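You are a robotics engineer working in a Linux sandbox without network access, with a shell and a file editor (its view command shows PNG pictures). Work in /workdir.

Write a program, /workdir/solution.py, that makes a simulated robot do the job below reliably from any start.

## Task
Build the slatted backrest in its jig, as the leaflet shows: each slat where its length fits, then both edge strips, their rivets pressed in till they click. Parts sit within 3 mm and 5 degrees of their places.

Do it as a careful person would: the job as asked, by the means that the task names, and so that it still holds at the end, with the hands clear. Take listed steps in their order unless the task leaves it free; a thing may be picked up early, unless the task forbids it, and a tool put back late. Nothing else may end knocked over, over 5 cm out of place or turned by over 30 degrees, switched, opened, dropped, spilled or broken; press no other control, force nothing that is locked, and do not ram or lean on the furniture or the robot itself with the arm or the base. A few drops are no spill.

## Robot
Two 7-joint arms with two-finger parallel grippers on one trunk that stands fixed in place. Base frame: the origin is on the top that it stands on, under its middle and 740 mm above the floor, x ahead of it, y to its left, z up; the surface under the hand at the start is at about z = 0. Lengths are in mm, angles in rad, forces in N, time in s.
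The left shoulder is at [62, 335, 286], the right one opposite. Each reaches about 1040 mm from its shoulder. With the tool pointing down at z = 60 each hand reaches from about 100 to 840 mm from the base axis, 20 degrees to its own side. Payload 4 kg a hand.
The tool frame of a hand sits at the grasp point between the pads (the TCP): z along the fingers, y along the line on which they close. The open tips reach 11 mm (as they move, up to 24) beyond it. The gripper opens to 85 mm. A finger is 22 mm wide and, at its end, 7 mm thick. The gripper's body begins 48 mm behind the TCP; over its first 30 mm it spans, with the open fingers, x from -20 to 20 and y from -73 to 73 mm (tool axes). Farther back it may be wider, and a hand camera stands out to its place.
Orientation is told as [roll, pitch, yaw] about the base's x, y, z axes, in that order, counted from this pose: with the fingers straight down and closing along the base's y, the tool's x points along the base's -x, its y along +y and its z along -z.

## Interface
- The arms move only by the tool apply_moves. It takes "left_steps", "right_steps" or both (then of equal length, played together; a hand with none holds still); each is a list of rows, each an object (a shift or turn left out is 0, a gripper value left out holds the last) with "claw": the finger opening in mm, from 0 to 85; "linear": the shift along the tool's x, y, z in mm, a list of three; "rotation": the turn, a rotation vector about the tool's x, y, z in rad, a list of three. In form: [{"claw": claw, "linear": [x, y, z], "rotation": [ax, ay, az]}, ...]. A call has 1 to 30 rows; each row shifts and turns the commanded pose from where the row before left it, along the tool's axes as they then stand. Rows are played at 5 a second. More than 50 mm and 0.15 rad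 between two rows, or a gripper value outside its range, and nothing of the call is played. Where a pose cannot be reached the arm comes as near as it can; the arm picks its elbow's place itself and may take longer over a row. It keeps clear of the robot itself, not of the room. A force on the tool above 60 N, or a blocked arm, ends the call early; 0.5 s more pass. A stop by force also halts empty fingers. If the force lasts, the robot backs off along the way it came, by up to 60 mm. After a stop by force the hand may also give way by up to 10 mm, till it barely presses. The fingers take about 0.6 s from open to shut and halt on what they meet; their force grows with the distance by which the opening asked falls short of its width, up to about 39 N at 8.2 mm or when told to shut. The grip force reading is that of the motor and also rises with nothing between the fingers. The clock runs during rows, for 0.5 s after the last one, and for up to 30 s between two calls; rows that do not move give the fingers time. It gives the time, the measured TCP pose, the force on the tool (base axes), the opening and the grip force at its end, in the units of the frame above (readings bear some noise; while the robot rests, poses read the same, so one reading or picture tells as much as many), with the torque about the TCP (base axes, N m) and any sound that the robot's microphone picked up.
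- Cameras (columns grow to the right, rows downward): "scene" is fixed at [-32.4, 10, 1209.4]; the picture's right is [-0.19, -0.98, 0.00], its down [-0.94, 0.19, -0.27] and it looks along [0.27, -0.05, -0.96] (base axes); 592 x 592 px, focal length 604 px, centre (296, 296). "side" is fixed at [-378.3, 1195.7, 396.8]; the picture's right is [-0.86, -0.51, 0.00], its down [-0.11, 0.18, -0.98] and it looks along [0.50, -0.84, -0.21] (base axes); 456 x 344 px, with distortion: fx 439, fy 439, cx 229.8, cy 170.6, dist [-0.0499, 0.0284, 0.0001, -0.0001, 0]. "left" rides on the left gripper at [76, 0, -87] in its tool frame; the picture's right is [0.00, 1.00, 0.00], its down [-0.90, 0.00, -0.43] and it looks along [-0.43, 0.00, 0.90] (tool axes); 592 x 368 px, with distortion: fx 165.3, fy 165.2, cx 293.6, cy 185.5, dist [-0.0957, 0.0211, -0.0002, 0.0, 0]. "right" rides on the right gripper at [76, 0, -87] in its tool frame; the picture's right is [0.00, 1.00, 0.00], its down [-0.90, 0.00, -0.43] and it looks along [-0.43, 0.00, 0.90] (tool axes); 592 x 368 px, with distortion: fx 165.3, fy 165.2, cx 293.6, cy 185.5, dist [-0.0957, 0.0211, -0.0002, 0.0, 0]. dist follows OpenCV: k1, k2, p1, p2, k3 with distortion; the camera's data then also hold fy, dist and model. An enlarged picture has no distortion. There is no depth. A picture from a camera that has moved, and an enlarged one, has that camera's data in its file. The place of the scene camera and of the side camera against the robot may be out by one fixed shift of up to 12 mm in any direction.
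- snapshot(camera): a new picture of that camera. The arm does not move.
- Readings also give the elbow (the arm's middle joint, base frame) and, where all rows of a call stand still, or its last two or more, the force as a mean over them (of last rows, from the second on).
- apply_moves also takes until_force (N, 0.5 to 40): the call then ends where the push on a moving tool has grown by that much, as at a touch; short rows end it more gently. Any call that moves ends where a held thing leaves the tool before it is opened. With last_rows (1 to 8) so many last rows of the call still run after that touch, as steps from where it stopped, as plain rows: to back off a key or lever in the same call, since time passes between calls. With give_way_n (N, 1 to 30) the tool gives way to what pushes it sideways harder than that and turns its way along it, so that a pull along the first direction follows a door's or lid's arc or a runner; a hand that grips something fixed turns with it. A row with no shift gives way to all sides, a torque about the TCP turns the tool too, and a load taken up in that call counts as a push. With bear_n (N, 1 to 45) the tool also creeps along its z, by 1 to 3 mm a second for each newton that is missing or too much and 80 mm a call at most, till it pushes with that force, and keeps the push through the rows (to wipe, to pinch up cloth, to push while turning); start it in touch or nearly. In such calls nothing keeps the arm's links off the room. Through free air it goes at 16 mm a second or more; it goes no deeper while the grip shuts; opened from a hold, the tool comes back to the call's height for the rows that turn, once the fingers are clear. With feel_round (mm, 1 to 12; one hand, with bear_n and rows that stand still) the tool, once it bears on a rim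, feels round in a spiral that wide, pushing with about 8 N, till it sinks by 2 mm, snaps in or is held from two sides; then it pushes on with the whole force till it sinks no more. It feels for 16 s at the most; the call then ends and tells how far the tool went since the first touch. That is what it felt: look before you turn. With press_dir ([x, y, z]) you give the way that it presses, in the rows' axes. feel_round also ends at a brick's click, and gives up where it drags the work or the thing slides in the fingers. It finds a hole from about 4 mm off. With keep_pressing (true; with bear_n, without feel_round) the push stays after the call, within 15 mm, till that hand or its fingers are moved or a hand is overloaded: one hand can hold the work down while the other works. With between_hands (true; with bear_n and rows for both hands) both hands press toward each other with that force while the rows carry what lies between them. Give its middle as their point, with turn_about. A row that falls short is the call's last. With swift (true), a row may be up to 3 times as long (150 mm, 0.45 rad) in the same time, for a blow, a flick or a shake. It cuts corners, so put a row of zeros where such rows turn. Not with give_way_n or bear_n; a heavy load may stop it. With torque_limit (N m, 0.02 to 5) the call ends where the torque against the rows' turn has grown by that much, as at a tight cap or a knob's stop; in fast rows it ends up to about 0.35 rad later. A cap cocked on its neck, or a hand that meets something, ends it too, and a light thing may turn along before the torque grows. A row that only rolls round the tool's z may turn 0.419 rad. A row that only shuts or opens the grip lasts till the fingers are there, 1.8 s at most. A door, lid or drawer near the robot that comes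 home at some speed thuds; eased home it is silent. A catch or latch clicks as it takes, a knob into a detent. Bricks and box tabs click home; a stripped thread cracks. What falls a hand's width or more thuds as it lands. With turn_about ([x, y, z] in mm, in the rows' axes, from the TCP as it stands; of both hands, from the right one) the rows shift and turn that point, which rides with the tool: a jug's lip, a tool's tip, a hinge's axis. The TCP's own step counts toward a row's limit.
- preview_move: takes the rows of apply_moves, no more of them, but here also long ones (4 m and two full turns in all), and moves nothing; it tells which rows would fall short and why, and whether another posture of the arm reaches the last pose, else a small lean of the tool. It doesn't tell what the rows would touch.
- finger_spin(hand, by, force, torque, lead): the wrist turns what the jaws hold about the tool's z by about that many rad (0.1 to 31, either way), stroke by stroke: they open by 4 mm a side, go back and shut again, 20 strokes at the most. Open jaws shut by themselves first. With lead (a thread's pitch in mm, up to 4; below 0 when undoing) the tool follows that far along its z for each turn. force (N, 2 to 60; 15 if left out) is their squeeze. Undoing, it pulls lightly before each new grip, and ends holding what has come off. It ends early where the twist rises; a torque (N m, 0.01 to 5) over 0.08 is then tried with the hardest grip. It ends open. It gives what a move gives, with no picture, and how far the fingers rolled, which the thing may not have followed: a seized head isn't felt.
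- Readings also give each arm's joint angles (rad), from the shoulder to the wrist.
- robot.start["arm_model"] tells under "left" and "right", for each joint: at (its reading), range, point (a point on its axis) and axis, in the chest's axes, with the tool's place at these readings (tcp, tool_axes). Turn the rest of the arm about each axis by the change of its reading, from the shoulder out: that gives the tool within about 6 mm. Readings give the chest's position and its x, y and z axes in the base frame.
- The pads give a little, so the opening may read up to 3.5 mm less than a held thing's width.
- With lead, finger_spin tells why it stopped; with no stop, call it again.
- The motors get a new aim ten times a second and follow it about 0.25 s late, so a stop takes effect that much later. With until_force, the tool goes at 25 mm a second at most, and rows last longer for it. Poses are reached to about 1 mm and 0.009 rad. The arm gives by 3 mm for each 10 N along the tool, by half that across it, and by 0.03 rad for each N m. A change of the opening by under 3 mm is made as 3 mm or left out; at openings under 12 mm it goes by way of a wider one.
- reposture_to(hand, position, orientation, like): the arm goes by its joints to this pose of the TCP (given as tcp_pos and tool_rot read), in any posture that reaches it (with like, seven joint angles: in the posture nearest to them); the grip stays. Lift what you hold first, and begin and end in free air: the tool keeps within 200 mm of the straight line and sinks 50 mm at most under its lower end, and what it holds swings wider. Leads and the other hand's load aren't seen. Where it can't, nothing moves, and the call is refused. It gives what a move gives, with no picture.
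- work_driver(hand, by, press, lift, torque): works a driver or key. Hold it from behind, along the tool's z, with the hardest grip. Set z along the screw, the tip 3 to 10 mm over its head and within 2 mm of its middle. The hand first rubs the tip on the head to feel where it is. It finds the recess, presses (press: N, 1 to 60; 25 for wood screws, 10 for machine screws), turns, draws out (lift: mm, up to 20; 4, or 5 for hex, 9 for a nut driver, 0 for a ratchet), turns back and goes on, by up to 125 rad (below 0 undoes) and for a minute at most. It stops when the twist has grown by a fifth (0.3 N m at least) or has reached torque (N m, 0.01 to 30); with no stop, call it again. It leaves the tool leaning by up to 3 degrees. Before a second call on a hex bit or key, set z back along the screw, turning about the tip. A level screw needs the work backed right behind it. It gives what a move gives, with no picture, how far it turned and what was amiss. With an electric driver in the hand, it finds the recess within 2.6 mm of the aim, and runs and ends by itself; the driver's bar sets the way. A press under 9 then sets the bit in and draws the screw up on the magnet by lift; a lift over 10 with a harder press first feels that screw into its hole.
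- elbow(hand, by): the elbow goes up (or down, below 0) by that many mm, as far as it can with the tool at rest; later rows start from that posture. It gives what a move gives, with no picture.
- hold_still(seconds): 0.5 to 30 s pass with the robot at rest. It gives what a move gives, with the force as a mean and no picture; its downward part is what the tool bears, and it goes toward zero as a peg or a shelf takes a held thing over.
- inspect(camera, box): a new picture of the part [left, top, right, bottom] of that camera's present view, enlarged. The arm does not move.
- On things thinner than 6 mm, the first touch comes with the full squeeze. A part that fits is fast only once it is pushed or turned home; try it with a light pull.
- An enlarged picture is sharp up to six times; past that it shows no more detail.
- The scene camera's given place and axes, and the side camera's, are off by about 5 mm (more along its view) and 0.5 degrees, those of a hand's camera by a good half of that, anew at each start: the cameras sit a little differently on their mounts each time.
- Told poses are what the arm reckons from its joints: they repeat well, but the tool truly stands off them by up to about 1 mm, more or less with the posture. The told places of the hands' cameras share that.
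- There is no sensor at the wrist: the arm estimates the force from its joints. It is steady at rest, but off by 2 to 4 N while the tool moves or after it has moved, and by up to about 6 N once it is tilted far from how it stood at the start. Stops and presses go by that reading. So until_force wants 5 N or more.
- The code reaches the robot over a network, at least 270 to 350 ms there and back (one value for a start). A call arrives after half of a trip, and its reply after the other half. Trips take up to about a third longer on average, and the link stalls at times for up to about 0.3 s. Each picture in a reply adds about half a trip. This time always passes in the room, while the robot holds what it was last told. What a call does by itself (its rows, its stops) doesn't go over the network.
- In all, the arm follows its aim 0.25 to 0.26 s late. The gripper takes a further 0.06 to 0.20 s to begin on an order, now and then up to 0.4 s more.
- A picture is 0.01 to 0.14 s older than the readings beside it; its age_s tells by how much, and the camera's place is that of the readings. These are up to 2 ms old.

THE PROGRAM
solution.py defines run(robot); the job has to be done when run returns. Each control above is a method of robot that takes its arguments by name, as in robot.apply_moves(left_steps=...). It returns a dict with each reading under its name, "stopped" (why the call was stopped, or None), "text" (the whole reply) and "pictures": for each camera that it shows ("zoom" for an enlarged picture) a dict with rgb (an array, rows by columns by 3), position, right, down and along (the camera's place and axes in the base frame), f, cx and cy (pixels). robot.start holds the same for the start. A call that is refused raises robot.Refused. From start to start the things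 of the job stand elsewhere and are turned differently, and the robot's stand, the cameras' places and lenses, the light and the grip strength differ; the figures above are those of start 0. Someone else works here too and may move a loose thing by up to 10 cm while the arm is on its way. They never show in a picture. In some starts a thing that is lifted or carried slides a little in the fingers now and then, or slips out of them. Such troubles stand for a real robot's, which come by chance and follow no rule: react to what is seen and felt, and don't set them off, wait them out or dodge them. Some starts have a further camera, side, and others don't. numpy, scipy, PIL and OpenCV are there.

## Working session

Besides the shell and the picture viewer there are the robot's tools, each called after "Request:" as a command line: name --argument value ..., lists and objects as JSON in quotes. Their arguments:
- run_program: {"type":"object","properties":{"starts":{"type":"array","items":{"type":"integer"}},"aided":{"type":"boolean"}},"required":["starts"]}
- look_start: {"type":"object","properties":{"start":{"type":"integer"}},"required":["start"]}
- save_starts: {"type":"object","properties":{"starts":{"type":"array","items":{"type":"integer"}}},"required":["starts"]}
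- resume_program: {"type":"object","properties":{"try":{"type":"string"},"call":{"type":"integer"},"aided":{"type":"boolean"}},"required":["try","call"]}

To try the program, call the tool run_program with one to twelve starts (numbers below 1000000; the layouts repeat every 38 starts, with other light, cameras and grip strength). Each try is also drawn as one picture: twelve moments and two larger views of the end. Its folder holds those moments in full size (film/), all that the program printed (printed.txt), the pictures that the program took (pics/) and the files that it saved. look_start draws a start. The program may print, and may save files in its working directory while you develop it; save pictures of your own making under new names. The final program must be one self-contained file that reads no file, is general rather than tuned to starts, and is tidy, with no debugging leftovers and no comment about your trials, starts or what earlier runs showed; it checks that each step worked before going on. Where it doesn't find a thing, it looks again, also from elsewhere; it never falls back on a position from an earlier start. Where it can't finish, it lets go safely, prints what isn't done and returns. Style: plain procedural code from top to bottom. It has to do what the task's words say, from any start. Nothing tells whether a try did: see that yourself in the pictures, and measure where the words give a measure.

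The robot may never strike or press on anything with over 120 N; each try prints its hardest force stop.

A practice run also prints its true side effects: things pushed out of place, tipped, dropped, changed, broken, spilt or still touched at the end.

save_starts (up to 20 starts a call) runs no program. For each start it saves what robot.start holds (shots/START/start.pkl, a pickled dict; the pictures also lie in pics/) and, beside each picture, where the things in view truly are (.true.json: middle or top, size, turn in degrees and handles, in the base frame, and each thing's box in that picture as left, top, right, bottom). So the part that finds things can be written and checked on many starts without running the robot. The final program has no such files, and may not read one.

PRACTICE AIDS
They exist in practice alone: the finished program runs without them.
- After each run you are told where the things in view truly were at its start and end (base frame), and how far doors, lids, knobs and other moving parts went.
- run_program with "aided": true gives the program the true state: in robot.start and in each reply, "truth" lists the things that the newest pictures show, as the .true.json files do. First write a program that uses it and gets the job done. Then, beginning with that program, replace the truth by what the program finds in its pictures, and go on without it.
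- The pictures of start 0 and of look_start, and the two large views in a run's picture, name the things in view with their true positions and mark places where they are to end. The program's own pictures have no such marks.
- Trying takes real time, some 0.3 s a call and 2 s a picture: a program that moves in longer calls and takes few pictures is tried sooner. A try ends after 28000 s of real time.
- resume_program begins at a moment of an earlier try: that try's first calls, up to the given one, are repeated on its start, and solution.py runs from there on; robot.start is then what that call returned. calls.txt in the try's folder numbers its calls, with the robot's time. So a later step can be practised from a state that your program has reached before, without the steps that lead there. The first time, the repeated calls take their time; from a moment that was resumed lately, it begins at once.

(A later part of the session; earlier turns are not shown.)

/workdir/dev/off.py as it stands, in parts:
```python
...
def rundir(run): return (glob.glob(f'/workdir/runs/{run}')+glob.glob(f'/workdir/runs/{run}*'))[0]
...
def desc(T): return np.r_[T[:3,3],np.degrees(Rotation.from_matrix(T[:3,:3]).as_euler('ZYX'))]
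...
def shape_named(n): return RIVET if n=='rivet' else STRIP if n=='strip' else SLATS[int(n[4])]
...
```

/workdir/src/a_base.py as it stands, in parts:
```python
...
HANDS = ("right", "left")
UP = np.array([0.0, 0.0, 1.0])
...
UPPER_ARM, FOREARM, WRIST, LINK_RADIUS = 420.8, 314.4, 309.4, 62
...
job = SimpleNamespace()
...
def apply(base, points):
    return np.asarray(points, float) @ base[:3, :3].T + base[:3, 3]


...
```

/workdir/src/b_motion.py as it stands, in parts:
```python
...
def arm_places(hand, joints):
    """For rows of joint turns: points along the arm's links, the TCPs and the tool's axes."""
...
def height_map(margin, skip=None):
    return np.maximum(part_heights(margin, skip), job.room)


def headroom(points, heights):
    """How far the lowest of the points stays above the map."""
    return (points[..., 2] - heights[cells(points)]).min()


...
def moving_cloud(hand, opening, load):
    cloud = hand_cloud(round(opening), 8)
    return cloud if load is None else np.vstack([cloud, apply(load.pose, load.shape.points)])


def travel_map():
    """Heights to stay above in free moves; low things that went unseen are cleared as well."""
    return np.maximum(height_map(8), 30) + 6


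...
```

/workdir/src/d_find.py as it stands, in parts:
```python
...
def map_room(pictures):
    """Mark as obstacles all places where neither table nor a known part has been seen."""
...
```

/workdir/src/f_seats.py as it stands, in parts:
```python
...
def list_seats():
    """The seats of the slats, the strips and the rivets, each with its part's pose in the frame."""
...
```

Request:
run_program --starts '[0,2,14]'

```text
start 0: the program ran to its end; ended at 1226 s after 738 calls; force stops 0; side effects: none; picture: runs/021_start0/film.png
truly, at the start (base frame, mm): back slat middle [370.0, 209.0, 14.0], turned 0.0 degrees; back slat middle [363.0, 254.0, 14.0], turned -3.0 degrees; back slat middle [362.0, 321.0, 14.0], turned 2.0 degrees; back slat middle [356.0, 360.0, 14.0], turned 0.0 degrees; back slat middle [356.0, -290.0, 14.0], turned 0.0 degrees; back slat middle [339.0, -340.0, 14.0], turned -3.0 degrees; back slat middle [331.0, -401.0, 14.0], turned 0.0 degrees; edge strip middle [419.0, 425.0, 4.0], turned -78.0 degrees; edge strip middle [423.0, -502.0, 4.0], turned 121.0 degrees; push rivet middle [161.0, -254.0, 8.0], turned 143.0 degrees; push rivet middle [261.0, -265.0, 6.0], turned 45.0 degrees; push rivet middle [313.0, -213.0, 6.0], turned -47.0 degrees; push rivet middle [217.0, -235.0, 6.0], turned 130.0 degrees; leaflet middle [668.0, 67.0, 133.0], turned -90.0 degrees; backrest frame middle [361.0, -15.0, 19.0], turned -90.0 degrees
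truly, at the end (base frame, mm): back slat middle [362.0, -15.0, 30.0], turned 90.0 degrees; back slat middle [278.0, -14.0, 30.0], turned -90.0 degrees; back slat middle [417.0, -14.0, 30.0], turned 90.0 degrees; back slat middle [334.0, -15.0, 30.0], turned -90.0 degrees; back slat middle [446.0, -14.0, 30.0], turned 90.0 degrees; back slat middle [306.0, -14.0, 30.0], turned -90.0 degrees; back slat middle [390.0, -15.0, 30.0], turned -90.0 degrees; edge strip middle [363.0, 111.0, 28.0], turned -100.0 degrees; edge strip middle [361.0, -139.0, 28.0], turned 100.0 degrees; push rivet middle [125.0, -92.0, 6.0], turned -122.0 degrees; push rivet middle [251.0, -158.0, 30.0], turned 141.0 degrees; push rivet middle [313.0, -213.0, 6.0], turned -47.0 degrees; push rivet middle [472.0, -120.0, 30.0], turned 34.0 degrees; backrest frame middle [362.0, -14.0, 19.0], turned -90.0 degrees
truly, parts that move: way bar (green end pushed in: it drives in; red: o slides from -5 (shut) to 5 (open) mm: 5 at the start, 5 to 5 on the way, 5 at the end
The backrest is not finished: rivet 3: the part is nowhere to be seen
events ['slat 5: the part slipped out of the fingers', 'strip 2: the part slipped out of the fingers', 'strip 2: the part does not lie in its seat', 'rivet 1: the part does not lie where it was seen', 'rivet 1: no camera gets a view there', 'rivet 1: no camera gets a view there', 'rivet 1: no camera gets a view there', 'rivet 1: the part does not lie where it was seen', 'rivet 1: the part does not lie where it was seen', 'rivet 2: no free route', 'rivet 2: no free route', 'rivet 3: no free route', 'rivet 3: no free route', 'rivet 3: no camera gets a view there', 'rivet 3: the part is nowhere to be seen', 'rivet 3: the part is nowhere to be seen', 'rivet 3: the part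 is nowhere to be seen', 'rivet 3: the part is nowhere to be seen', 'rivet 3: the part is nowhere to be seen', 'rivet 3: the part is nowhere to be seen', 'rivet 3: the part is nowhere to be seen', 'rivet 3: the part is nowhere to be seen', 'rivet 3: the part is nowhere to be seen', 'rivet 3: the part is nowhere to be seen', 'rivet 3: the part is nowhere to be seen', 'rivet 3: the part is nowhere to be seen', 'rivet 3: the part is nowhere to be seen', 'rivet 3: the part is nowhere to be seen', 'rivet 3: the part is nowhere to be seen'] clicks 0 2386 s real 1257 cpu

start 2: the program ran to its end; ended at 2056 s after 867 calls; force stops 0; side effects: none; picture: runs/021_start2/film.png
truly, at the start (base frame, mm): back slat middle [384.0, 206.0, 14.0], turned 0.0 degrees; back slat middle [328.0, 256.0, 14.0], turned 1.0 degrees; back slat middle [280.0, 300.0, 14.0], turned -1.0 degrees; back slat middle [354.0, 364.0, 14.0], turned 4.0 degrees; back slat middle [388.0, -292.0, 14.0], turned -180.0 degrees; back slat middle [356.0, -340.0, 14.0], turned 0.0 degrees; back slat middle [404.0, -400.0, 14.0], turned 171.0 degrees; edge strip middle [353.0, 435.0, 4.0], turned -81.0 degrees; edge strip middle [439.0, -534.0, 4.0], turned 107.0 degrees; push rivet middle [169.0, -21.0, 8.0], turned -151.0 degrees; push rivet middle [127.0, -82.0, 8.0], turned -115.0 degrees; push rivet middle [156.0, -203.0, 8.0], turned -114.0 degrees; push rivet middle [313.0, -214.0, 6.0], turned -91.0 degrees; backrest frame middle [361.0, -15.0, 19.0], turned -90.0 degrees; leaflet middle [648.0, -20.0, 133.0], turned -96.0 degrees
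truly, at the end (base frame, mm): back slat middle [362.0, -14.0, 30.0], turned 90.0 degrees; back slat middle [268.0, 328.0, 14.0], turned 1.0 degrees; back slat middle [418.0, -14.0, 30.0], turned 90.0 degrees; back slat middle [354.0, 364.0, 14.0], turned 4.0 degrees; back slat middle [446.0, -14.0, 30.0], turned -90.0 degrees; back slat middle [356.0, -340.0, 14.0], turned 0.0 degrees; back slat middle [390.0, -15.0, 30.0], turned 90.0 degrees; edge strip middle [353.0, 435.0, 4.0], turned -81.0 degrees; edge strip middle [439.0, -534.0, 4.0], turned 107.0 degrees; push rivet middle [169.0, -21.0, 8.0], turned -151.0 degrees; push rivet middle [127.0, -82.0, 8.0], turned -115.0 degrees; push rivet middle [156.0, -203.0, 8.0], turned -114.0 degrees; push rivet middle [313.0, -214.0, 6.0], turned -91.0 degrees; cross screwdriver middle [500.0, 628.0, 101.0], turned -90.0 degrees; electric cross screwdriver middle [500.0, 713.0, 159.0], turned -90.0 degrees; way bar (green end pushed in: it drives in; red: o middle [495.0, 713.0, 108.0], slid to 5.0 (shut -5.0, open 5.0)
truly, parts that move: way bar (green end pushed in: it drives in; red: o slides from -5 (shut) to 5 (open) mm: 5 at the start, 5 to 5 on the way, 5 at the end
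The backrest is not finished: slat 4: the part is nowhere to be seen
events ['slat 2: the part slipped out of the fingers', 'slat 4: the part does not lie in its seat', 'slat 4: no hand gets a grip on the part', 'slat 4: the part is nowhere to be seen', 'slat 4: the part is nowhere to be seen', 'slat 4: the part is nowhere to be seen', 'slat 4: the part is nowhere to be seen', 'slat 4: the part is nowhere to be seen', 'slat 4: the part is nowhere to be seen', 'slat 4: the part is nowhere to be seen', 'slat 4: the part is nowhere to be seen', 'slat 4: the part is nowhere to be seen', 'slat 4: the part is nowhere to be seen', 'slat 4: the part is nowhere to be seen', 'slat 4: the part is nowhere to be seen', 'slat 4: the part is nowhere to be seen', 'slat 4: the part is nowhere to be seen', 'slat 4: the part is nowhere to be seen', 'slat 4: the part is nowhere to be seen'] clicks 0 1589 s real 145 cpu

start 14: the program ran to its end; ended at 2353 s after 1935 calls; force stops 2, the hardest at 74 N; side effects: none; picture: runs/021_start14/film.png
truly, at the start (base frame, mm): back slat middle [246.0, 205.0, 14.0], turned 12.0 degrees; back slat middle [461.0, 271.0, 14.0], turned 0.0 degrees; back slat middle [356.0, 310.0, 14.0], turned 0.0 degrees; back slat middle [369.0, 353.0, 14.0], turned 3.0 degrees; back slat middle [362.0, -290.0, 14.0], turned 0.0 degrees; back slat middle [340.0, -341.0, 14.0], turned -6.0 degrees; back slat middle [356.0, -390.0, 14.0], turned 0.0 degrees; edge strip middle [244.0, 408.0, 4.0], turned -94.0 degrees; edge strip middle [336.0, -434.0, 4.0], turned -91.0 degrees; push rivet middle [401.0, -204.0, 10.0], turned -126.0 degrees; push rivet middle [203.0, -159.0, 10.0], turned -165.0 degrees; push rivet middle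 [397.0, -489.0, 8.0], turned 43.0 degrees; push rivet middle [128.0, -72.0, 8.0], turned -142.0 degrees; backrest frame middle [361.0, -15.0, 19.0], turned -90.0 degrees; leaflet middle [642.0, -50.0, 133.0], turned -85.0 degrees; arm pad middle [326.0, 520.0, 14.0], turned -90.0 degrees
truly, at the end (base frame, mm): back slat middle [361.0, -16.0, 30.0], turned 90.0 degrees; back slat middle [277.0, -16.0, 30.0], turned -90.0 degrees; back slat middle [417.0, -16.0, 30.0], turned 90.0 degrees; back slat middle [333.0, -16.0, 30.0], turned 90.0 degrees; back slat middle [445.0, -16.0, 30.0], turned 90.0 degrees; back slat middle [305.0, -16.0, 30.0], turned -90.0 degrees; back slat middle [389.0, -16.0, 30.0], turned 90.0 degrees; edge strip middle [107.0, 95.0, 12.0], turned -150.0 degrees; edge strip middle [108.0, 94.0, 4.0], turned 30.0 degrees; push rivet middle [401.0, -204.0, 10.0], turned -126.0 degrees; push rivet middle [203.0, -159.0, 10.0], turned -165.0 degrees; push rivet middle [397.0, -489.0, 8.0], turned 43.0 degrees; push rivet middle [128.0, -72.0, 8.0], turned -142.0 degrees; backrest frame middle [361.0, -16.0, 19.0], turned -90.0 degrees; arm pad middle [326.0, 520.0, 14.0], turned -90.0 degrees; cross screwdriver middle [500.0, 627.0, 101.0], turned -90.0 degrees
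The backrest is not finished: strip 1: the part does not go into its seat
events ['slat 7: the part slipped out of the fingers', 'strip 1: the part slipped out of the fingers', 'strip 1: the part does not lie in its seat', 'strip 1: no hand gets a grip on the part', 'strip 1: the part does not go into its seat', 'strip 1: the part does not go into its seat', 'strip 1: the part slipped out of the fingers', 'strip 1: the part does not go into its seat', 'strip 1: the part does not go into its seat', 'strip 1: the part does not go into its seat', 'strip 1: the part does not go into its seat', 'strip 1: the part does not go into its seat', 'strip 1: the part does not go into its seat', 'strip 1: the part does not go into its seat', 'strip 1: the part does not go into its seat', 'strip 1: the part does not go into its seat', 'strip 1: the part does not go into its seat', 'strip 1: no free route', 'strip 1: the part does not go into its seat'] clicks 0 4121 s real 125 cpu
```

```bash
cd /workdir && grep -v '^    fit\|^ look\|  part ' runs/021_start0/log.txt | cut -c1-220 | sed -n '1,400p' | awk '/== strip 2/{f=1} f' | head -150
```

```text
== strip 2 pic 158 call 438 t 632.8
  plan left [array([316., 398., 340.,  12.,   0., 180.]), array([431., 429.,  62.,  12.,   0., 180.])] 0.9
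took strip left cost 0.2/0.2 [430.69 428.59  26.76  12.14   0.   180.  ] open 37 width 23.6 38.4 t 653.2
   reply 660.1 ['stopped (left hand): the held thing left the tool; the commanded pose is now the measured one']
!! travel Setback: the part slipped out of the fingers pic 160 t 660.1
!!!! strip 2 the part slipped out of the fingers pic 160 t 660.1
== strip 2 pic 160 call 452 t 660.1
took strip left cost 0.9/0.9 [ 411.91  175.1    34.69  -13.75   -2.2  -176.84] open 37 width 24.0 38.6 t 682.6
   misfit [ 2.15 11.19] [ 0.74  1.75 10.63  0.26  0.26  4.79]
   misfit [0.7  6.84] [-0.1  -0.17  6.5  -0.26  0.16  0.22]
   misfit [0.89 6.61] [ 0.03 -0.21  6.06 -0.32  0.26  0.39]
   misfit [0.6  7.23] [ 0.03 -0.24  6.74  0.17 -0.23 -0.05]
   reply 708.2 ["stopped in row 10 (left hand): the force on the tool changed by as much as was asked; the commanded pose now lies on the row's line, as far along as the tool got"]
   touch True [385.8 102.4  52.9] [ 1.2 -1.5  1.7]
   misfit [0.9  1.51] [-0.18  0.66 -1.5   0.11 -0.    0.02]
   misfit [1.82 1.48] [ 0.5   1.52  0.68  0.19 -0.37  2.71]
!!!! strip 2 the part does not lie in its seat pic 178 t 712.6
== strip 2 pic 178 call 500 t 712.6
  plan left [array([325., 341., 340.,  34.,   0., 180.]), array([247., 517., 340.,  45.,   0., 180.])] 0.2
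examined strip [360.12 107.78  24.54 170.46   0.25   1.68] 1.00/1.00 cpu 0.8
took strip right cost 2.1/2.7 [371.97 106.62  52.54  -9.54  -0.25 178.32] open 29 width 23.6 39.3 t 742.5
  plan right [array([349., 111.,  95., 170.,   0., 180.]), array([349., 111.,  70., 170.,   0., 180.])] 0.1
   misfit [ 1.73 19.72] [-1.09 -1.41 18.04 -0.25 -0.78 -0.05]
   misfit [0.56 6.43] [-0.22 -0.32  6.19 -0.14 -0.11 -0.03]
   reply 762.4 ["stopped in row 10 (right hand): the force on the tool changed by as much as was asked; the commanded pose now lies on the row's line, as far along as the tool got"]
   touch True [350.2 112.2  52.7] [ 0.3 -0.2  1.5]
   misfit [0.71 0.92] [ 0.12  0.36 -0.18 -0.17 -0.34 -0.2 ]
   misfit [0.77 1.4 ] [ 0.26  0.38 -0.54 -0.21 -0.4  -0.21]
== rivet 1 pic 190 call 530 t 766.6
!! examine Setback: the part does not lie where it was seen pic 192 t 773.3
!!!! rivet 1 the part does not lie where it was seen pic 192 t 773.3
== rivet 1 pic 192 call 534 t 773.3
examined rivet [ 258.42 -272.09    8.22   81.75   12.3     0.44] 0.86/1.00 cpu 1.1
  plan left [array([390., 248., 340., -40.,   0., 180.]), array([ 258., -273.,   63.,  -98.,    0., -180.])] 0.1
took rivet left cost 1.0/1.0 [ 258.34 -272.62   27.16  -98.25    0.   -180.  ] open 26 width 14.8 38.5 t 812.0
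set down left cost 2.5/2.6 [ 165.   -160.     26.33   30.      2.86  180.  ] open 0 [ 164.02 -160.9     9.01 -149.91    9.49    0.33] cpu 2.2 t 829.0
== rivet 1 pic 197 call 557 t 829.0
  plan left None 3.4
!! travel Setback: no free route pic 197 t 829.0
  plan left None 3.1
!! travel Setback: no free route pic 197 t 829.0
  plan left None 4.1
!! travel Setback: no free route pic 197 t 829.0
!! look Setback: no camera gets a view there pic 197 t 829.0
!! examine Setback: no camera gets a view there pic 197 t 829.0
!!!! rivet 1 no camera gets a view there pic 197 t 829.0
== rivet 1 pic 197 call 557 t 829.0
  plan left None 3.5
!! travel Setback: no free route pic 197 t 829.0
  plan left None 3.4
!! travel Setback: no free route pic 197 t 829.0
  plan left None 4.7
!! travel Setback: no free route pic 197 t 829.0
!! look Setback: no camera gets a view there pic 197 t 829.0
!! examine Setback: no camera gets a view there pic 197 t 829.0
!!!! rivet 1 no camera gets a view there pic 197 t 829.0
== rivet 1 pic 197 call 557 t 829.0
  plan left None 3.6
!! travel Setback: no free route pic 197 t 829.0
  plan left None 4.2
!! travel Setback: no free route pic 197 t 829.0
  plan left None 4.5
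!! travel Setback: no free route pic 197 t 829.0
!! look Setback: no camera gets a view there pic 197 t 829.0
!! examine Setback: no camera gets a view there pic 197 t 829.0
!!!! rivet 1 no camera gets a view there pic 197 t 829.0
== rivet 1 pic 197 call 557 t 829.0
!! examine Setback: the part does not lie where it was seen pic 199 t 871.2
!!!! rivet 1 the part does not lie where it was seen pic 199 t 871.2
== rivet 1 pic 199 call 562 t 871.2
!! examine Setback: the part does not lie where it was seen pic 201 t 876.3
!!!! rivet 1 the part does not lie where it was seen pic 201 t 876.3
== rivet 1 pic 201 call 566 t 876.3
  plan left [array([ 431.,  132.,  220., -151.,    0., -180.]), array([ 293., -205.,  110., -158.,    0., -180.])] 0.1
examined rivet [ 224.19 -233.44    8.3  -170.32   17.19   -0.09] 0.98/1.00 cpu 1.4
took rivet left cost 1.8/1.8 [ 217.32 -234.62   27.29 -170.32    0.   -180.  ] open 26 width 14.8 38.7 t 936.1
set down left cost 2.8/2.8 [ 130.   -195.     27.23 -150.     -8.59 -180.  ] open 0 [ 133.46 -193.46    7.79 -150.21    8.71   -0.09] cpu 3.1 t 948.5
== rivet 1 pic 210 call 598 t 948.5
examined rivet [ 132.57 -194.61    8.3  -149.45   17.18    0.16] 0.99/1.00 cpu 1.3
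  plan left [array([ 146., -187.,   73., -149.,  -49.,  180.]), array([ 146., -187.,   63., -149.,  -49.,  180.])] 0.1
took rivet left cost 0.7/1.0 [ 145.58 -186.94   24.18 -149.45  -48.82  180.  ] open 26 width 14.4 39.4 t 973.3
  plan left [array([ 145., -187.,   88., -149.,  -49., -180.]), array([ 477., -113.,   79.,   60.,   24.,  180.])] 0.1
   reply 1001.1 ["stopped in row 8 (left hand): the force on the tool changed by as much as was asked; the commanded pose now lies on the row's line, as far along as the tool got"]
   touch True [ 471.7 -109.3   71. ] [-0.1 -1.4  1.4]
   touch False [ 478.3 -111.    60.2] [ 0.6 -2.8  1.7]
== rivet 2 pic 217 call 639 t 1013.7
examined rivet [ 164.06 -160.55    8.3  -152.26   17.15    2.29] 1.00/1.00 cpu 1.3
  plan left [array([185., -71., 130., -73.,   0., 180.]), array([ 177., -154.,   63., -152.,  -49.,  180.])] 0.1
took rivet left cost 0.7/0.9 [ 177.44 -153.52   24.17 -152.26  -48.85  180.  ] open 26 width 14.4 39.0 t 1046.1
  plan left None 4.9
!! travel Setback: no free route pic 220 t 1046.1
!!!! rivet 2 no free route pic 220 t 1046.1
set down left cost 3.1/3.2 [ 165.   -160.     25.95 -150.    -42.97  180.  ] open 0 [ 152.9  -166.87   10.05 -150.09   22.68    2.47] cpu 1.2 t 1061.5
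== rivet 2 pic 220 call 661 t 1061.5
  plan left [array([ 218., -199.,  120.,  157.,    0.,  180.]), array([ 218., -199.,  110.,  157.,    0.,  180.])] 0.1
examined rivet [ 152.77 -167.26    8.31 -150.42   17.37   -0.13] 1.00/1.00 cpu 1.3
  plan left [array([ 166., -160.,   73., -150.,  -49., -180.]), array([ 166., -160.,   63., -150.,  -49., -180.])] 0.1
took rivet left cost 0.7/3.5 [ 165.87 -159.82   24.23 -150.42  -48.63 -180.  ] open 26 width 14.4 38.3 t 1087.8
  plan left None 7.0
!! travel Setback: no free route pic 223 t 1087.8
!!!! rivet 2 no free route pic 223 t 1087.8
set down left cost 3.2/3.2 [ 165.   -195.     25.9  -150.    -42.97  180.  ] open 0 [ 153.49 -201.82    9.63 -150.09   22.74   -0.22] cpu 1.2 t 1105.4
== rivet 2 pic 223 call 683 t 1105.4
examined rivet [ 153.64 -201.99    8.31 -150.65   17.49   -0.19] 0.99/1.00 cpu 1.3
  plan left [array([ 167., -195.,   73., -151.,  -49.,  180.]), array([ 167., -195.,   63., -151.,  -49.,  180.])] 0.1
took rivet left cost 0.7/3.3 [ 166.73 -194.63   24.26 -150.65  -48.51  180.  ] open 26 width 14.4 39.0 t 1128.3
  plan left [array([ 324.,    4.,  130., -139.,    0., -180.]), array([ 240., -155.,   79.,  150.,   24.,  180.])] 0.2
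   reply 1147.0 ["stopped in row 8 (left hand): the force on the tool changed by as much as was asked; the commanded pose now lies on the row's line, as far along as the tool got"]
   touch True [ 246.5 -148.5   70.8] [-0.1  1.4  0.4]
   touch False [ 241.1 -152.8   58.5] [-0.2  0.9  0.4]
== rivet 3 pic 230 call 716 t 1157.5
examined rivet [ 155.97 -257.96    7.89   33.99   -2.93   -0.2 ] 0.98/1.00 cpu 1.4
  plan left None 6.6
!! travel Setback: no free route pic 232 t 1167.2
!! take Setback: no free route pic 232 t 1167.2
!!!! rivet 3 no free route pic 232 t 1167.2
== rivet 3 pic 232 call 721 t 1167.2
took rivet left cost 2.0/2.0 [ 160.49 -254.91   26.27   33.99   31.51  180.  ] open 26 width 14.8 38.2 t 1195.4
  plan left None 8.4
!! travel Setback: no free route pic 233 t 1195.4
!! set_down Setback: no free route pic 233 t 1195.4
!!!! rivet 3 no free route pic 233 t 1195.4
  plan left [array([128., -84.,  90., -81.,   0., 180.]), array([ 130.,  -90.,   66., -150.,   29.,  180.])] 0.1
set down left cost 3.6/4.0 [ 130.    -90.     27.2  -150.     28.65  180.  ] open 0 [ 133.29  -87.76    8.57 -150.03   -5.91   -0.2 ] cpu 3.7 t 1226.0
== rivet 3 pic 233 call 738 t 1226.0
  plan left None 0.8
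!! travel Setback: no free route pic 233 t 1226.0
  plan left None 0.9
!! travel Setback: no free route pic 233 t 1226.0
  plan left None 0.9
!! travel Setback: no free route pic 233 t 1226.0
!! look Setback: no camera gets a view there pic 233 t 1226.0
!! examine Setback: no camera gets a view there pic 233 t 1226.0
!!!! rivet 3 no camera gets a view there pic 233 t 1226.0
== rivet 3 pic 233 call 738 t 1226.0
  plan left None 1.2
!! travel Setback: no free route pic 233 t 1226.0
!! travel Setback: no free route pic 233 t 1226.0
  plan left None 1.2
!! travel Setback: no free route pic 233 t 1226.0
!! travel Setback: no free route pic 233 t 1226.0
  plan left None 1.2
!! travel Setback: no free route pic 233 t 1226.0
!! travel Setback: no free route pic 233 t 1226.0
!! look Setback: no camera gets a view there pic 233 t 1226.0
  plan left None 1.2
!! travel Setback: no free route pic 233 t 1226.0
!! travel Setback: no free route pic 233 t 1226.0
  plan left None 1.3
!! travel Setback: no free route pic 233 t 1226.0
```

View /workdir/runs/021_start0/film.png

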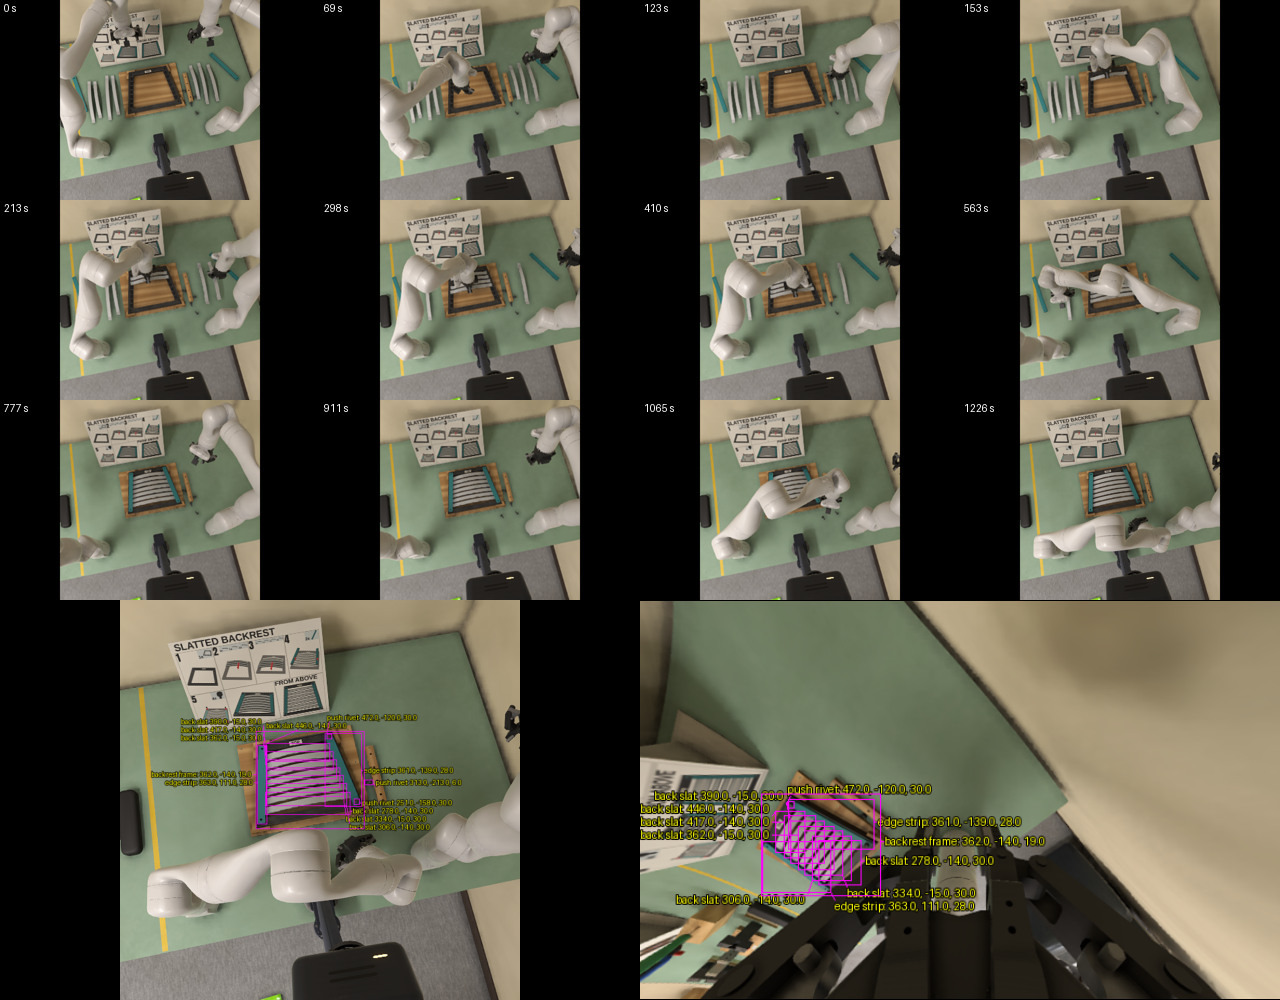

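```bash
cd /workdir && cat dev/off.py dev/f.py dev/v.py dev/ed.py; ls runs/021_start0/job*.pkl | tr '\n' ' '
```

```text
import pickle,sys,glob
for f in sorted(glob.glob('/workdir/src/?_*.py')): exec(compile(open(f).read(),f,'exec'))
np.set_printoptions(precision=2,suppress=True,linewidth=170)
job.mount={h:np.eye(4) for h in HANDS}; job.table_tone={}; job.calibrated=set()
def rundir(run): return (glob.glob(f'/workdir/runs/{run}')+glob.glob(f'/workdir/runs/{run}*'))[0]
def pic(run,n):
    p=pickle.load(open(f'{rundir(run)}/p{n:03d}.pkl','rb')); p['rgb']=cv2.imdecode(p['png'],1)[...,::-1]; h=p['hand']
    job.mount[h]=p['mount']; job.table_tone[h]=p['tone']
    (job.calibrated.add if p['cal'] else job.calibrated.discard)(h)
    r=develop(h,p,p['tool'],p['opening']); r.n=n; return r
def overlay(pic,items=(),hand=False):
    im=(255*(pic.rgb/255.)**0.7).astype(np.uint8).copy()
    if hand: cv2.drawContours(im,cv2.findContours(pic.open.copy(),cv2.RETR_LIST,cv2.CHAIN_APPROX_NONE)[0],-1,(255,255,0),1)
    for sh,T in items:
        _,uv,n,lip=visible_edges(pic,sh,view_of(pic)@T,pic.open)
        for (u,v),l in zip(uv,lip): cv2.circle(im,(int(u*16),int(v*16)),10,(255,0,255) if l else (255,0,0),-1,cv2.LINE_AA,4)
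    cv2.putText(im,str(getattr(pic,'n','')),(4,18),0,0.6,(255,255,0),2)
    return im
def classes(pic):
    c=pic.colours; return np.clip(sum(c[k][...,None]*np.array(v) for k,v in dict(table=(0,140,0),wood=(200,130,30),strip=(0,200,255),slat=(255,255,255),dark=(120,0,120)).items()),0,255).astype(np.uint8)
def show(L,n=3,name='a',k=1.0):
    H=max(x.shape[0] for x in L); W=max(x.shape[1] for x in L)
    L=[np.pad(x,((0,H-x.shape[0]),(0,W-x.shape[1]),(0,0))) for x in L]; n=min(n,len(L)); L=L+[L[0]*0]*(-len(L)%n)
    im=np.vstack([np.hstack(L[i:i+n]) for i in range(0,len(L),n)])
    if k!=1: im=cv2.resize(im,None,fx=k,fy=k,interpolation=cv2.INTER_AREA)
    cv2.imwrite(f'/workdir/view/{name}.png',im[...,::-1])
def desc(T): return np.r_[T[:3,3],np.degrees(Rotation.from_matrix(T[:3,:3]).as_euler('ZYX'))]
import re,json
def shape_named(n): return RIVET if n=='rivet' else STRIP if n=='strip' else SLATS[int(n[4])]
def name_of(sh): return 'rivet' if sh is RIVET else 'strip' if sh is STRIP else f'slat{[s is sh for s in SLATS].index(True)}'
def state(run,n=None):
    fs=sorted(glob.glob(rundir(run)+'/state*.pkl')); fs=[f for f in fs if n is None or int(f[-7:-4])<=n]
    d=pickle.load(open(fs[-1],'rb'))
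    vars(job).update(table=d['table'],stands=d['stands'],frame=d['frame'],mount=d['mount'],table_tone=d['tone'],camera=d['camera'],calibrated=set(d['calibrated']),
        loose=[SimpleNamespace(shape=shape_named(a),pose=b) for a,b in d['loose']],placed=[SimpleNamespace(shape=shape_named(a),pose=b) for a,b in d['placed']],setbacks=[],missed_at=None,parking=False)
    map_room([]); return d
def pics(run,ns,keep=True):
    m,c=dict(job.mount),set(job.calibrated); P=[pic(run,n) for n in ns]
    if keep: job.mount,job.calibrated=m,c
    return P
def survey_ns(run):
    t=open(rundir(run)+'/log.txt').read(); t=t[:t.index('  part')]; return [int(x) for x in re.findall(r'pic (\d+)',t)]
def truth(s):
    T={}
    for f in sorted(glob.glob(f'/workdir/shots/{s%38}/pics/*.true.json')):
        for t in json.load(open(f))['things']:
            if 'centre' in t: T[(t['name'],tuple(np.round(t['centre'])))]=t
    return list(T.values())
exec(open('/workdir/dev/off.py').read())
# python dev/f.py RUN pics... : draws the last logged fits on the pictures
run=sys.argv[1]; ns=[]
for a in sys.argv[2:]: ns+=list(range(int(a.split('-')[0]),int(a.split('-')[-1])+1))
F=pickle.load(open(rundir(run)+'/fits.pkl','rb')); L=[]
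for n in ns:
    last={}
    for ps,name,g,T,sh,e in F:
        if n in ps: last[name]=T
    L.append(overlay(pic(run,n),[(FRAME if k=='frame' else shape_named(k),T) for k,T in last.items()]))
show(L,2 if len(ns)<=4 else 3,k=1 if len(ns)<=6 else 0.8)
exec(open('/workdir/dev/off.py').read())
run=sys.argv[1]; ns=[]
for a in sys.argv[2:]:
    ns+=list(range(int(a.split('-')[0]),int(a.split('-')[-1])+1))
show([overlay(pic(run,n)) for n in ns],3 if len(ns)<=9 else 4,k=1 if len(ns)<=6 else 0.8 if len(ns)<=9 else 0.7)
import glob
def sub(old, new):
    hits=[f for f in sorted(glob.glob('/workdir/src/?_*.py')) if old in open(f).read()]
    assert len(hits)==1 and open(hits[0]).read().count(old)==1, (hits, old)
    t=open(hits[0]).read(); open(hits[0],'w').write(t.replace(old,new))
def redef(name, text):
    import re
    for f in sorted(glob.glob('/workdir/src/?_*.py')):
        t=open(f).read(); m=re.search(r'^def '+name+r'\(.*?(?=\n\n\n\S|\Z)',t,re.S|re.M)
        if m:
            new=t[:m.start()]+text.strip('\n')+t[m.end():]
            new=re.sub(r'\n{4,}','\n\n\n',new).rstrip('\n')+'\n'; open(f,'w').write(new); return
    raise KeyError(name)
runs/021_start0/job0036.pkl runs/021_start0/job0065.pkl runs/021_start0/job0094.pkl runs/021_start0/job0137.pkl runs/021_start0/job0212.pkl runs/021_start0/job0224.pkl runs/021_start0/job0324.pkl runs/021_start0/job0379.pkl runs/021_start0/job0409.pkl runs/021_start0/job0438.pkl runs/021_start0/job0452.pkl runs/021_start0/job0500.pkl runs/021_start0/job0530.pkl runs/021_start0/job0534.pkl runs/021_start0/job0557.pkl runs/021_start0/job0562.pkl runs/021_start0/job0566.pkl runs/021_start0/job0598.pkl runs/021_start0/job0639.pkl runs/021_start0/job0661.pkl runs/021_start0/job0683.pkl runs/021_start0/job0716.pkl runs/021_start0/job0721.pkl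 runs/021_start0/job0738.pkl 
```

```bash
cd /workdir && awk '/== slat 4/{f=1} f' runs/021_start2/log.txt | grep -v '  part ' | cut -c1-200 | head -40; echo ......; awk '/== strip 1/{f=1} f' runs/021_start14/log.txt | grep -v '  part \|^ look\|fit frame' | cut -c1-200 | head -70
```

```text
== slat 4 pic 64 call 171 t 298.6
  plan left [array([320., 381., 220.,  32.,   0., 180.]), array([394., 206.,  62.,   0.,   0., 180.])] 0.1
    fit slat3 pics [64, 65] [383.06 205.82   1.38   0.16   0.24  -0.03] moved [ 0.66  0.31  1.08 -0.02  0.24 -0.03] 1.00/1.00
took slat3 left cost 0.2/0.2 [394.41 205.54  45.19   0.18   0.   180.  ] open 33 width 20.0 39.2 t 322.8
    fit slat3 pics [66, 67] [360.57 -15.59  39.06  90.05   0.06   0.64] moved [ 0.62  0.45  0.28 -0.06  0.18  0.64] 0.99/1.00
    fit frame pics [66, 67] [361.82 -14.62  24.21   0.19  -0.01   0.03] moved [ 1.07  2.15  0.22 -0.05 -0.01  0.03] 0.64/0.00
   misfit [ 1.58 22.56] [-0.96  1.25 22.35 -0.14  0.09  0.65]
    fit slat3 pics [68, 69] [361.92 -14.43  27.75  90.06  -0.25   0.27] moved [-0.17 -0.14  0.62  0.02 -0.14  0.03] 1.00/1.00
    fit frame pics [68, 69] [360.4  -14.24  23.91   0.2    0.01  -0.01] moved [-0.35  2.53 -0.08 -0.04  0.01 -0.01] 0.96/0.00
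   misfit [ 1.84 11.94] [-0.2  -1.52 11.34 -0.14 -0.26  0.26]
    fit slat3 pics [70, 71] [360.65 -13.62  26.52  90.07  -0.22   0.24] moved [ 0.31 -0.33 -0.43  0.01  0.03 -0.03] 1.00/1.00
    fit frame pics [70, 71] [360.48 -14.09  23.96   0.21   0.01  -0.  ] moved [-0.28  2.68 -0.03 -0.03  0.01 -0.  ] 0.88/0.00
   misfit [ 0.48 10.57] [ 0.47 -0.17 10.06 -0.14 -0.23  0.23]
   reply 349.0 ["stopped in row 11 (left hand): the force on the tool changed by as much as was asked; the commanded pose now lies on the row's line, as far along as the tool got"]
   touch True [360.3  -3.1  61.7] [-0.2 -0.6  1.9]
    fit slat3 pics [72, 73] [360.42 -14.39  17.56  90.19  -0.03   0.09] moved [-0.14  0.34  0.3   0.01  0.02 -0.03] 0.99/1.00
    fit frame pics [72, 73] [360.06 -17.41  23.96   0.04   0.02  -0.  ] moved [-0.7  -0.63 -0.03 -0.19  0.02 -0.  ] 0.16/0.00
   misfit [3.01 1.17] [ 3.01 -0.36  1.1   0.15 -0.03  0.08]
    fit slat3 pics [74, 75] [360.22 -14.17  28.42  90.21   0.01   0.2 ] moved [ 0.23  0.19 -0.24  0.02  0.04  0.11] 0.98/1.00
    fit frame pics [74, 75] [360.18 -14.14  23.93   0.18   0.02  -0.01] moved [-0.57  2.63 -0.06 -0.06  0.02 -0.01] 0.92/0.00
   misfit [ 0.93 12.  ] [-0.03  0.86 11.99  0.03  0.    0.19]
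    fit slat3 pics [76, 77] [361.11 -14.19  27.2   90.18  -0.04   0.1 ] moved [ 0.13 -0.35  0.49  0.08  0.   -0.17] 1.00/1.00
    fit frame pics [76, 77] [360.16 -13.99  23.96   0.18   0.01  -0.  ] moved [-0.59  2.79 -0.03 -0.06  0.01 -0.  ] 0.96/0.00
   misfit [ 0.21 10.84] [-0.21 -0.05 10.74  0.01 -0.05  0.08]
   reply 364.9 ["stopped in row 11 (left hand): the force on the tool changed by as much as was asked; the commanded pose now lies on the row's line, as far along as the tool got"]
   touch True [360.9  -3.1  61.6] [-1.   0.4  1.6]
    fit slat3 pics [78, 79] [361.2  -14.28  17.59  90.2    0.1    0.1 ] moved [-0.24 -0.03 -0.12 -0.09  0.09  0.07] 0.99/1.00
    fit frame pics [78, 79] [360.47 -14.01  23.8    0.19   0.01  -0.02] moved [-0.28  2.76 -0.19 -0.04  0.01 -0.02] 0.97/0.00
   misfit [0.75 1.45] [-0.27 -0.73  1.29  0.01  0.08  0.09]
    fit slat3 pics [80, 81] [361.34 -14.11  17.63  90.1    0.09   0.01] moved [ 0.17 -0.14  0.04 -0.11 -0.01 -0.09] 0.98/1.00
    fit frame pics [80, 81] [360.89 -17.46  24.    -0.02   0.07   0.01] moved [ 0.12 -0.69  0.01 -0.26  0.07  0.01] 0.38/0.00
   misfit [3.35 1.35] [ 3.35 -0.46  1.14  0.12  0.09 -0.06]
!!!! slat 4 the part does not lie in its seat pic 82 t 368.7
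== slat 4 pic 82 call 222 t 368.7
 look left pic 82 [291.1  -43.3  205.4   22.21  -0.17 179.89] [-1.    0.41 -0.02  1.69  0.01  1.04 -1.41] cpu 0.2 t 374.1
 look left pic 83 [291.5   74.4  205.4   22.38  -0.11 179.77] [-0.84  0.21  0.01  1.98 -0.    0.95 -1.22] cpu 0.2 t 376.7
examined slat3 [360.49 -14.63  17.44  90.1   -0.07   0.19] 1.00/1.00 cpu 0.5
!!!! slat 4 no hand gets a grip on the part pic 84 t 376.7
== slat 4 pic 84 call 226 t 376.7
 look right pic 84 [ 329.8  -454.2   339.4   -89.93    0.11 -179.83] [-0.5  -0.03  0.06  1.78  0.01  1.39  1.13] cpu 0.2 t 383.1
......
== strip 1 pic 122 call 332 t 500.2
    fit strip pics [122, 123] [ 336.15 -433.54   -0.25  179.22   -0.27   -0.09] moved [-0.06  0.82 -0.55 -0.03 -0.27 -0.09] 1.00/1.00
   reply 519.6 ['stopped in row 3 (right hand): the held thing left the tool; the commanded pose is now the measured one']
!! take Setback: the part slipped out of the fingers pic 124 t 519.6
!!!! strip 1 the part slipped out of the fingers pic 124 t 519.6
== strip 1 pic 124 call 345 t 519.6
    fit strip pics [126, 127] [ 337.32 -428.78   -0.48    0.19    0.16    0.04] moved [ 0.17 -0.34 -0.78 -0.01  0.16  0.04] 1.00/1.00
took strip right cost 0.2/0.4 [ 349.14 -428.4    26.76    0.2     0.    180.  ] open 37 width 23.6 42.0 t 542.3
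  plan right [array([ 373., -138.,   75.,   10.,    0.,  180.]), array([ 373., -138.,   65.,   10.,    0.,  180.])] 0.1
    fit strip pics [128, 129] [ 361.03 -139.65   38.37    9.58   -0.31    0.31] moved [ 0.38 -0.07 -0.57  0.09 -0.31  0.03] 1.00/1.00
   misfit [ 0.27 14.97] [-0.24  0.09 14.29 -0.06 -0.31  0.29]
    fit strip pics [130, 131] [ 361.18 -139.66   30.71    9.58    0.19   -0.13] moved [ 0.22  0.2  -0.28 -0.   -0.07 -0.05] 1.00/1.00
   misfit [0.23 7.  ] [-0.21 -0.01  6.59 -0.06  0.19 -0.13]
   reply 558.4 ["stopped in row 8 (right hand): the force on the tool changed by as much as was asked; the commanded pose now lies on the row's line, as far along as the tool got"]
   touch True [ 372.8 -137.7   52.2] [-0.2  0.3  1.8]
    fit strip pics [132, 133] [ 360.91 -139.96   24.91    9.53    0.2    -0.21] moved [-0.46 -0.28 -0.09 -0.05  0.07  0.04] 1.00/1.00
   misfit [0.35 1.22] [-0.29 -0.01  0.79 -0.14  0.2  -0.21]
    fit strip pics [134, 135] [ 361.04 -139.74   22.37    9.52   -0.12   -0.29] moved [ 0.17  0.21 -2.54 -0.01 -0.32 -0.09] 1.00/1.00
   misfit [0.3  2.01] [-0.25  0.05 -1.76 -0.14 -0.12 -0.29]
!!!! strip 1 the part does not lie in its seat pic 136 t 562.6
== strip 1 pic 136 call 376 t 562.6
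examined strip [ 360.98 -138.58   23.98    9.79   -0.31   -1.  ] 1.00/1.00 cpu 0.7
!!!! strip 1 no hand gets a grip on the part pic 138 t 573.5
== strip 1 pic 138 call 381 t 573.5
    fit strip pics [138, 139] [243.76 408.13  -0.08 175.9   -0.31   0.07] moved [-0.34  1.12 -0.38  0.   -0.31  0.07] 0.83/0.42
took strip left cost 1.0/1.5 [259.04 408.16  28.14  -4.1    8.59 180.  ] open 37 width 23.6 41.7 t 588.4
  plan left [array([400., 330.,  90., -15.,   0., 180.]), array([ 346., -142.,   80., -170.,    9., -180.]), array([ 346., -142.,   70., -170.,    9., -180.])] 0.2
    fit strip pics [140, 141] [ 360.58 -138.76   40.4    10.12    0.49   -0.08] moved [-0.11  1.   -1.11  0.21  0.32 -0.08] 0.99/1.00
   misfit [ 0.95 17.22] [-0.87  0.01 16.09  0.22  0.53 -0.08]
    fit strip pics [142, 143] [ 361.78 -138.93   32.07   10.19   -0.36    0.01] moved [-0.19  0.22  0.53 -0.03  0.01  0.21] 1.00/1.00
   misfit [0.91 8.83] [ 0.54 -0.36  8.08  0.31 -0.35 -0.02]
    fit strip pics [144, 145] [ 361.52 -138.89   31.93   10.16   -0.47    0.32] moved [ 0.3  -0.03 -0.11  0.06 -0.23  0.19] 1.00/1.00
   misfit [0.91 8.98] [ 0.34 -0.32  8.    0.31 -0.46  0.27]
    fit strip pics [146, 147] [ 361.16 -139.45   31.53    9.75   -0.7     0.12] moved [-0.06 -0.35 -0.61  0.08 -0.51  0.31] 0.99/1.00
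   misfit [1.12 9.06] [-0.21 -0.8   7.57 -0.14 -0.7   0.09]
   reply 613.7 ["stopped in row 5 (left hand): the force on the tool changed by as much as was asked; the commanded pose now lies on the row's line, as far along as the tool got"]
   touch True [ 345.9 -141.4   60.6] [ 1.6 -0.8 -0.2]
    fit strip pics [148, 149] [ 360.86 -138.22   31.58    9.97   -0.74    0.33] moved [ 0.04  0.05  0.27 -0.06 -0.91  0.27] 0.99/1.00
   misfit [0.46 9.21] [-0.12  0.22  7.66  0.12 -0.72  0.28]
    fit strip pics [150, 151] [ 361.05 -137.21   37.85   10.     -0.68    0.57] moved [-0.05  0.33  0.37  0.03  0.06  0.24] 0.98/1.00
   misfit [ 1.4  15.02] [-0.79  1.29 13.63  0.12 -0.65  0.55]
    fit strip pics [152, 153] [ 362.63 -138.44   31.84   10.01   -0.55    0.35] moved [ 0.34 -0.19  0.07 -0.06 -0.49  0.12] 0.96/0.00
    fit strip pics [154] [ 362.56 -138.12   32.71   10.04   -0.09    4.96] moved [ 0.32  0.14  0.93 -0.03 -0.03  4.73] 0.96/0.00
    fit strip pics [152, 153] [ 362.64 -137.88   32.37   10.     -0.14    4.76] moved [ 0.12  0.19 -0.36 -0.04 -0.06 -0.2 ] 0.94/0.20
   misfit [0.51 8.85] [ 0.41 -0.08  7.6   0.23 -0.58  0.4 ]
   reply 630.5 ["stopped in row 5 (left hand): the force on the tool changed by as much as was asked; the commanded pose now lies on the row's line, as far along as the tool got"]
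   touch True [ 347.7 -140.6   60.4] [-0.2 -0.6  0. ]
    fit strip pics [155, 156] [ 362.2  -137.73   31.01   10.01   -0.24    0.18] moved [-0.19 -0.09 -0.48  0.03 -0.27  0.05] 0.89/0.00
    fit strip pics [157] [ 362.41 -137.75   31.16   10.06   -0.09   -0.04] moved [ 0.02 -0.15 -0.33  0.07 -0.12 -0.17] 0.94/0.00
    fit strip pics [155, 156] [ 362.2  -137.75   30.99   10.01   -0.25   -0.01] moved [-0.21  0.04 -0.17 -0.05 -0.16  0.03] 0.89/0.00
   misfit [1.23 7.23] [ 1.25  0.26  6.61  0.12 -0.29  0.25]
    fit strip pics [158, 159] [ 361.59 -137.81   36.75   10.04    0.24    0.29] moved [ 0.26  0.2  -0.1   0.03 -0.15  0.05] 0.95/1.00
   misfit [ 0.75 13.02] [ 0.35 -0.29 12.59  0.25  0.2   0.33]
    fit strip pics [160, 161] [ 360.8  -137.32   31.38    9.57   -0.07   -0.27] moved [-0.23  0.27  0.23 -0.02  0.09 -0.05] 0.95/1.00
   misfit [0.64 7.5 ] [-0.44  0.09  7.27 -0.29 -0.11 -0.25]
    fit strip pics [162, 163] [ 361.13 -137.7    34.1    10.07    0.16   -0.3 ] moved [-0.42 -0.3   0.26  0.1   0.07 -0.03] 0.95/1.00
   misfit [ 0.4  10.13] [-0.02  0.04  9.89  0.17  0.11 -0.26]
   reply 646.2 ["stopped in row 4 (left hand): the force on the tool changed by as much as was asked; the commanded pose now lies on the row's line, as far along as the tool got"]
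   touch True [ 346.7 -140.6   60.3] [ 1.2 -0.6  0.8]
    fit strip pics [164, 165] [ 361.49 -137.63   31.08   10.07   -0.27   -0.2 ] moved [ 0.86  0.06 -0.13 -0.01 -0.38 -0.01] 1.00/1.00
   misfit [1.04 7.49] [ 0.3   0.62  6.8   0.18 -0.32 -0.14]
    fit strip pics [166, 167] [ 361.14 -137.4    37.17   10.     -0.15   -0.17] moved [-0.43  0.01 -0.18 -0.07  0.06  0.02] 0.97/1.00
   misfit [ 1.04 13.03] [ 1.02  0.58 12.64  0.14 -0.18 -0.1 ]
    fit strip pics [168, 169] [ 359.96 -137.9    32.     10.12   -0.58   -0.08] moved [-0.32  0.42  0.43  0.12 -0.43  0.21] 1.00/1.00
   misfit [0.92 9.26] [-0.06  0.51  7.97  0.2  -0.6  -0.08]
    fit strip pics [170, 171] [ 361.04 -138.61   31.25   10.11    0.08   -0.22] moved [ 0.86 -0.27  0.   -0.05  0.03 -0.04] 1.00/1.00
   misfit [0.75 6.91] [ 0.62 -0.31  6.83  0.22  0.04 -0.15]
   reply 668.6 ["stopped in row 5 (left hand): the force on the tool changed by as much as was asked; the commanded pose now lies on the row's line, as far along as the tool got"]
   touch True [ 346.1 -140.6   60.1] [2.1 0.2 1.1]
    fit strip pics [172, 173] [ 360.25 -137.79   30.77    9.65   -0.21   -0.11] moved [-0.42 -0.05 -0.18 -0.01 -0.29  0.01] 1.00/1.00
```

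```bash
cd /workdir && cat >> dev/off.py <<'EOF'
def load(run,call=None):
    fs=sorted(glob.glob(rundir(run)+'/job*.pkl')); fs=[f for f in fs if call is None or int(f[-8:-4])<=call]
    d=pickle.load(open(fs[-1],'rb')); vars(job).update(d); job.calibrated=set(d['calibrated']); job.attempt=None
    job.loose=[SimpleNamespace(**dict(x,shape=shape_named(x['shape']))) for x in d['loose']]
    seats=sum(list_seats(),[]); job.placed=[s for s in seats if s.name in d['placed']]; map_room([]); job.seats=seats
    return d
EOF
cat > dev/t5.py <<'EOF'
exec(open('/workdir/dev/off.py').read())
for call in (557,661,738):
    load('021_start0',call)
    for h in HANDS: print(call,h,desc(job.arm[h].tool),job.arm[h].joints)
    L,tcp,_=arm_places('left',job.arm['left'].joints[None]); R,t2,_=arm_places('right',job.arm['right'].joints[None])
    print(' gap',norm(L[0][:,None]-R[0],axis=2).min(),'link room',headroom(L[:,3:]-LINK_RADIUS*UP,job.room_for_links), 'hand room',headroom(apply(job.arm['left'].tool,moving_cloud('left',job.arm['left'].opening,None)),travel_map()))
    print(L[0][[5,11,17]])
im=np.clip(np.maximum(height_map(0),0)[::2,::2]**0.5*12,0,255).astype(np.uint8); im2=np.clip(np.maximum(job.room_for_links,0)[::2,::2]**0.5*12,0,255).astype(np.uint8)
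cv2.imwrite('view/a.png',np.hstack([im,im2])[150:1000])
EOF
python dev/t5.py; grep -n '^==\|^!!!!' runs/021_start0/log.txt | head -14
```

```text
557 right [ 247.5  -517.4   340.1   -45.01    0.    179.89] [-0.73 -0.11 -0.05  1.85 -0.01  1.4   0.01]
557 left [ 165.9  -160.     63.6    30.11    2.81  180.  ] [-1.35  0.73  0.03  1.65 -0.1   0.75 -1.77]
 gap 211.30517666459417 link room 173.12212887698314 hand room 2.790381977547355
[[ 122.     57.6   600.39]
 [ 180.25 -151.75  373.18]
 [ 174.19 -155.22  234.12]]
661 right [ 247.2  -517.3   339.9   -44.72    0.23  179.89] [-0.72 -0.1  -0.06  1.85 -0.01  1.4   0.  ]
661 left [ 182.1  -149.9    64.2  -149.98  -42.91  179.71] [-0.85  0.87 -0.05  1.73 -0.92  0.94  2.44]
 gap 341.2971213431752 link room 126.9561780799317 hand room 2.8514028070703645
[[271.01  88.34 558.01]
 [366.75 -45.37 290.05]
 [284.49 -92.23 187.96]]
738 right [ 247.2  -517.3   339.9   -44.72    0.23  179.89] [-0.72 -0.1  -0.06  1.85 -0.01  1.4   0.  ]
738 left [ 117.3   -96.8    66.   -150.03   28.53 -180.  ] [-1.68  0.81 -0.04  1.64  0.48  1.08  0.59]
 gap 168.31250495691708 link room -4.958740095227654 hand room 3.3971227571219345
[[  27.24   28.45  577.36]
 [  -8.63 -171.07  337.04]
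 [  48.87 -137.67  214.72]]
47:== slat 1 pic 16 call 36 t 111.9
64:== slat 2 pic 26 call 65 t 152.7
84:== slat 3 pic 38 call 94 t 195.3
105:== slat 4 pic 50 call 137 t 256.7
158:== slat 5 pic 80 call 212 t 349.5
164:!!!! slat 5 the part slipped out of the fingers pic 82 t 371.9
165:== slat 5 pic 82 call 224 t 371.9
241:== slat 6 pic 120 call 324 t 475.0
273:== slat 7 pic 138 call 379 t 543.2
291:== strip 1 pic 148 call 409 t 595.0
308:== strip 2 pic 158 call 438 t 632.8
314:!!!! strip 2 the part slipped out of the fingers pic 160 t 660.1
315:== strip 2 pic 160 call 452 t 660.1
351:!!!! strip 2 the part does not lie in its seat pic 178 t 712.6
```

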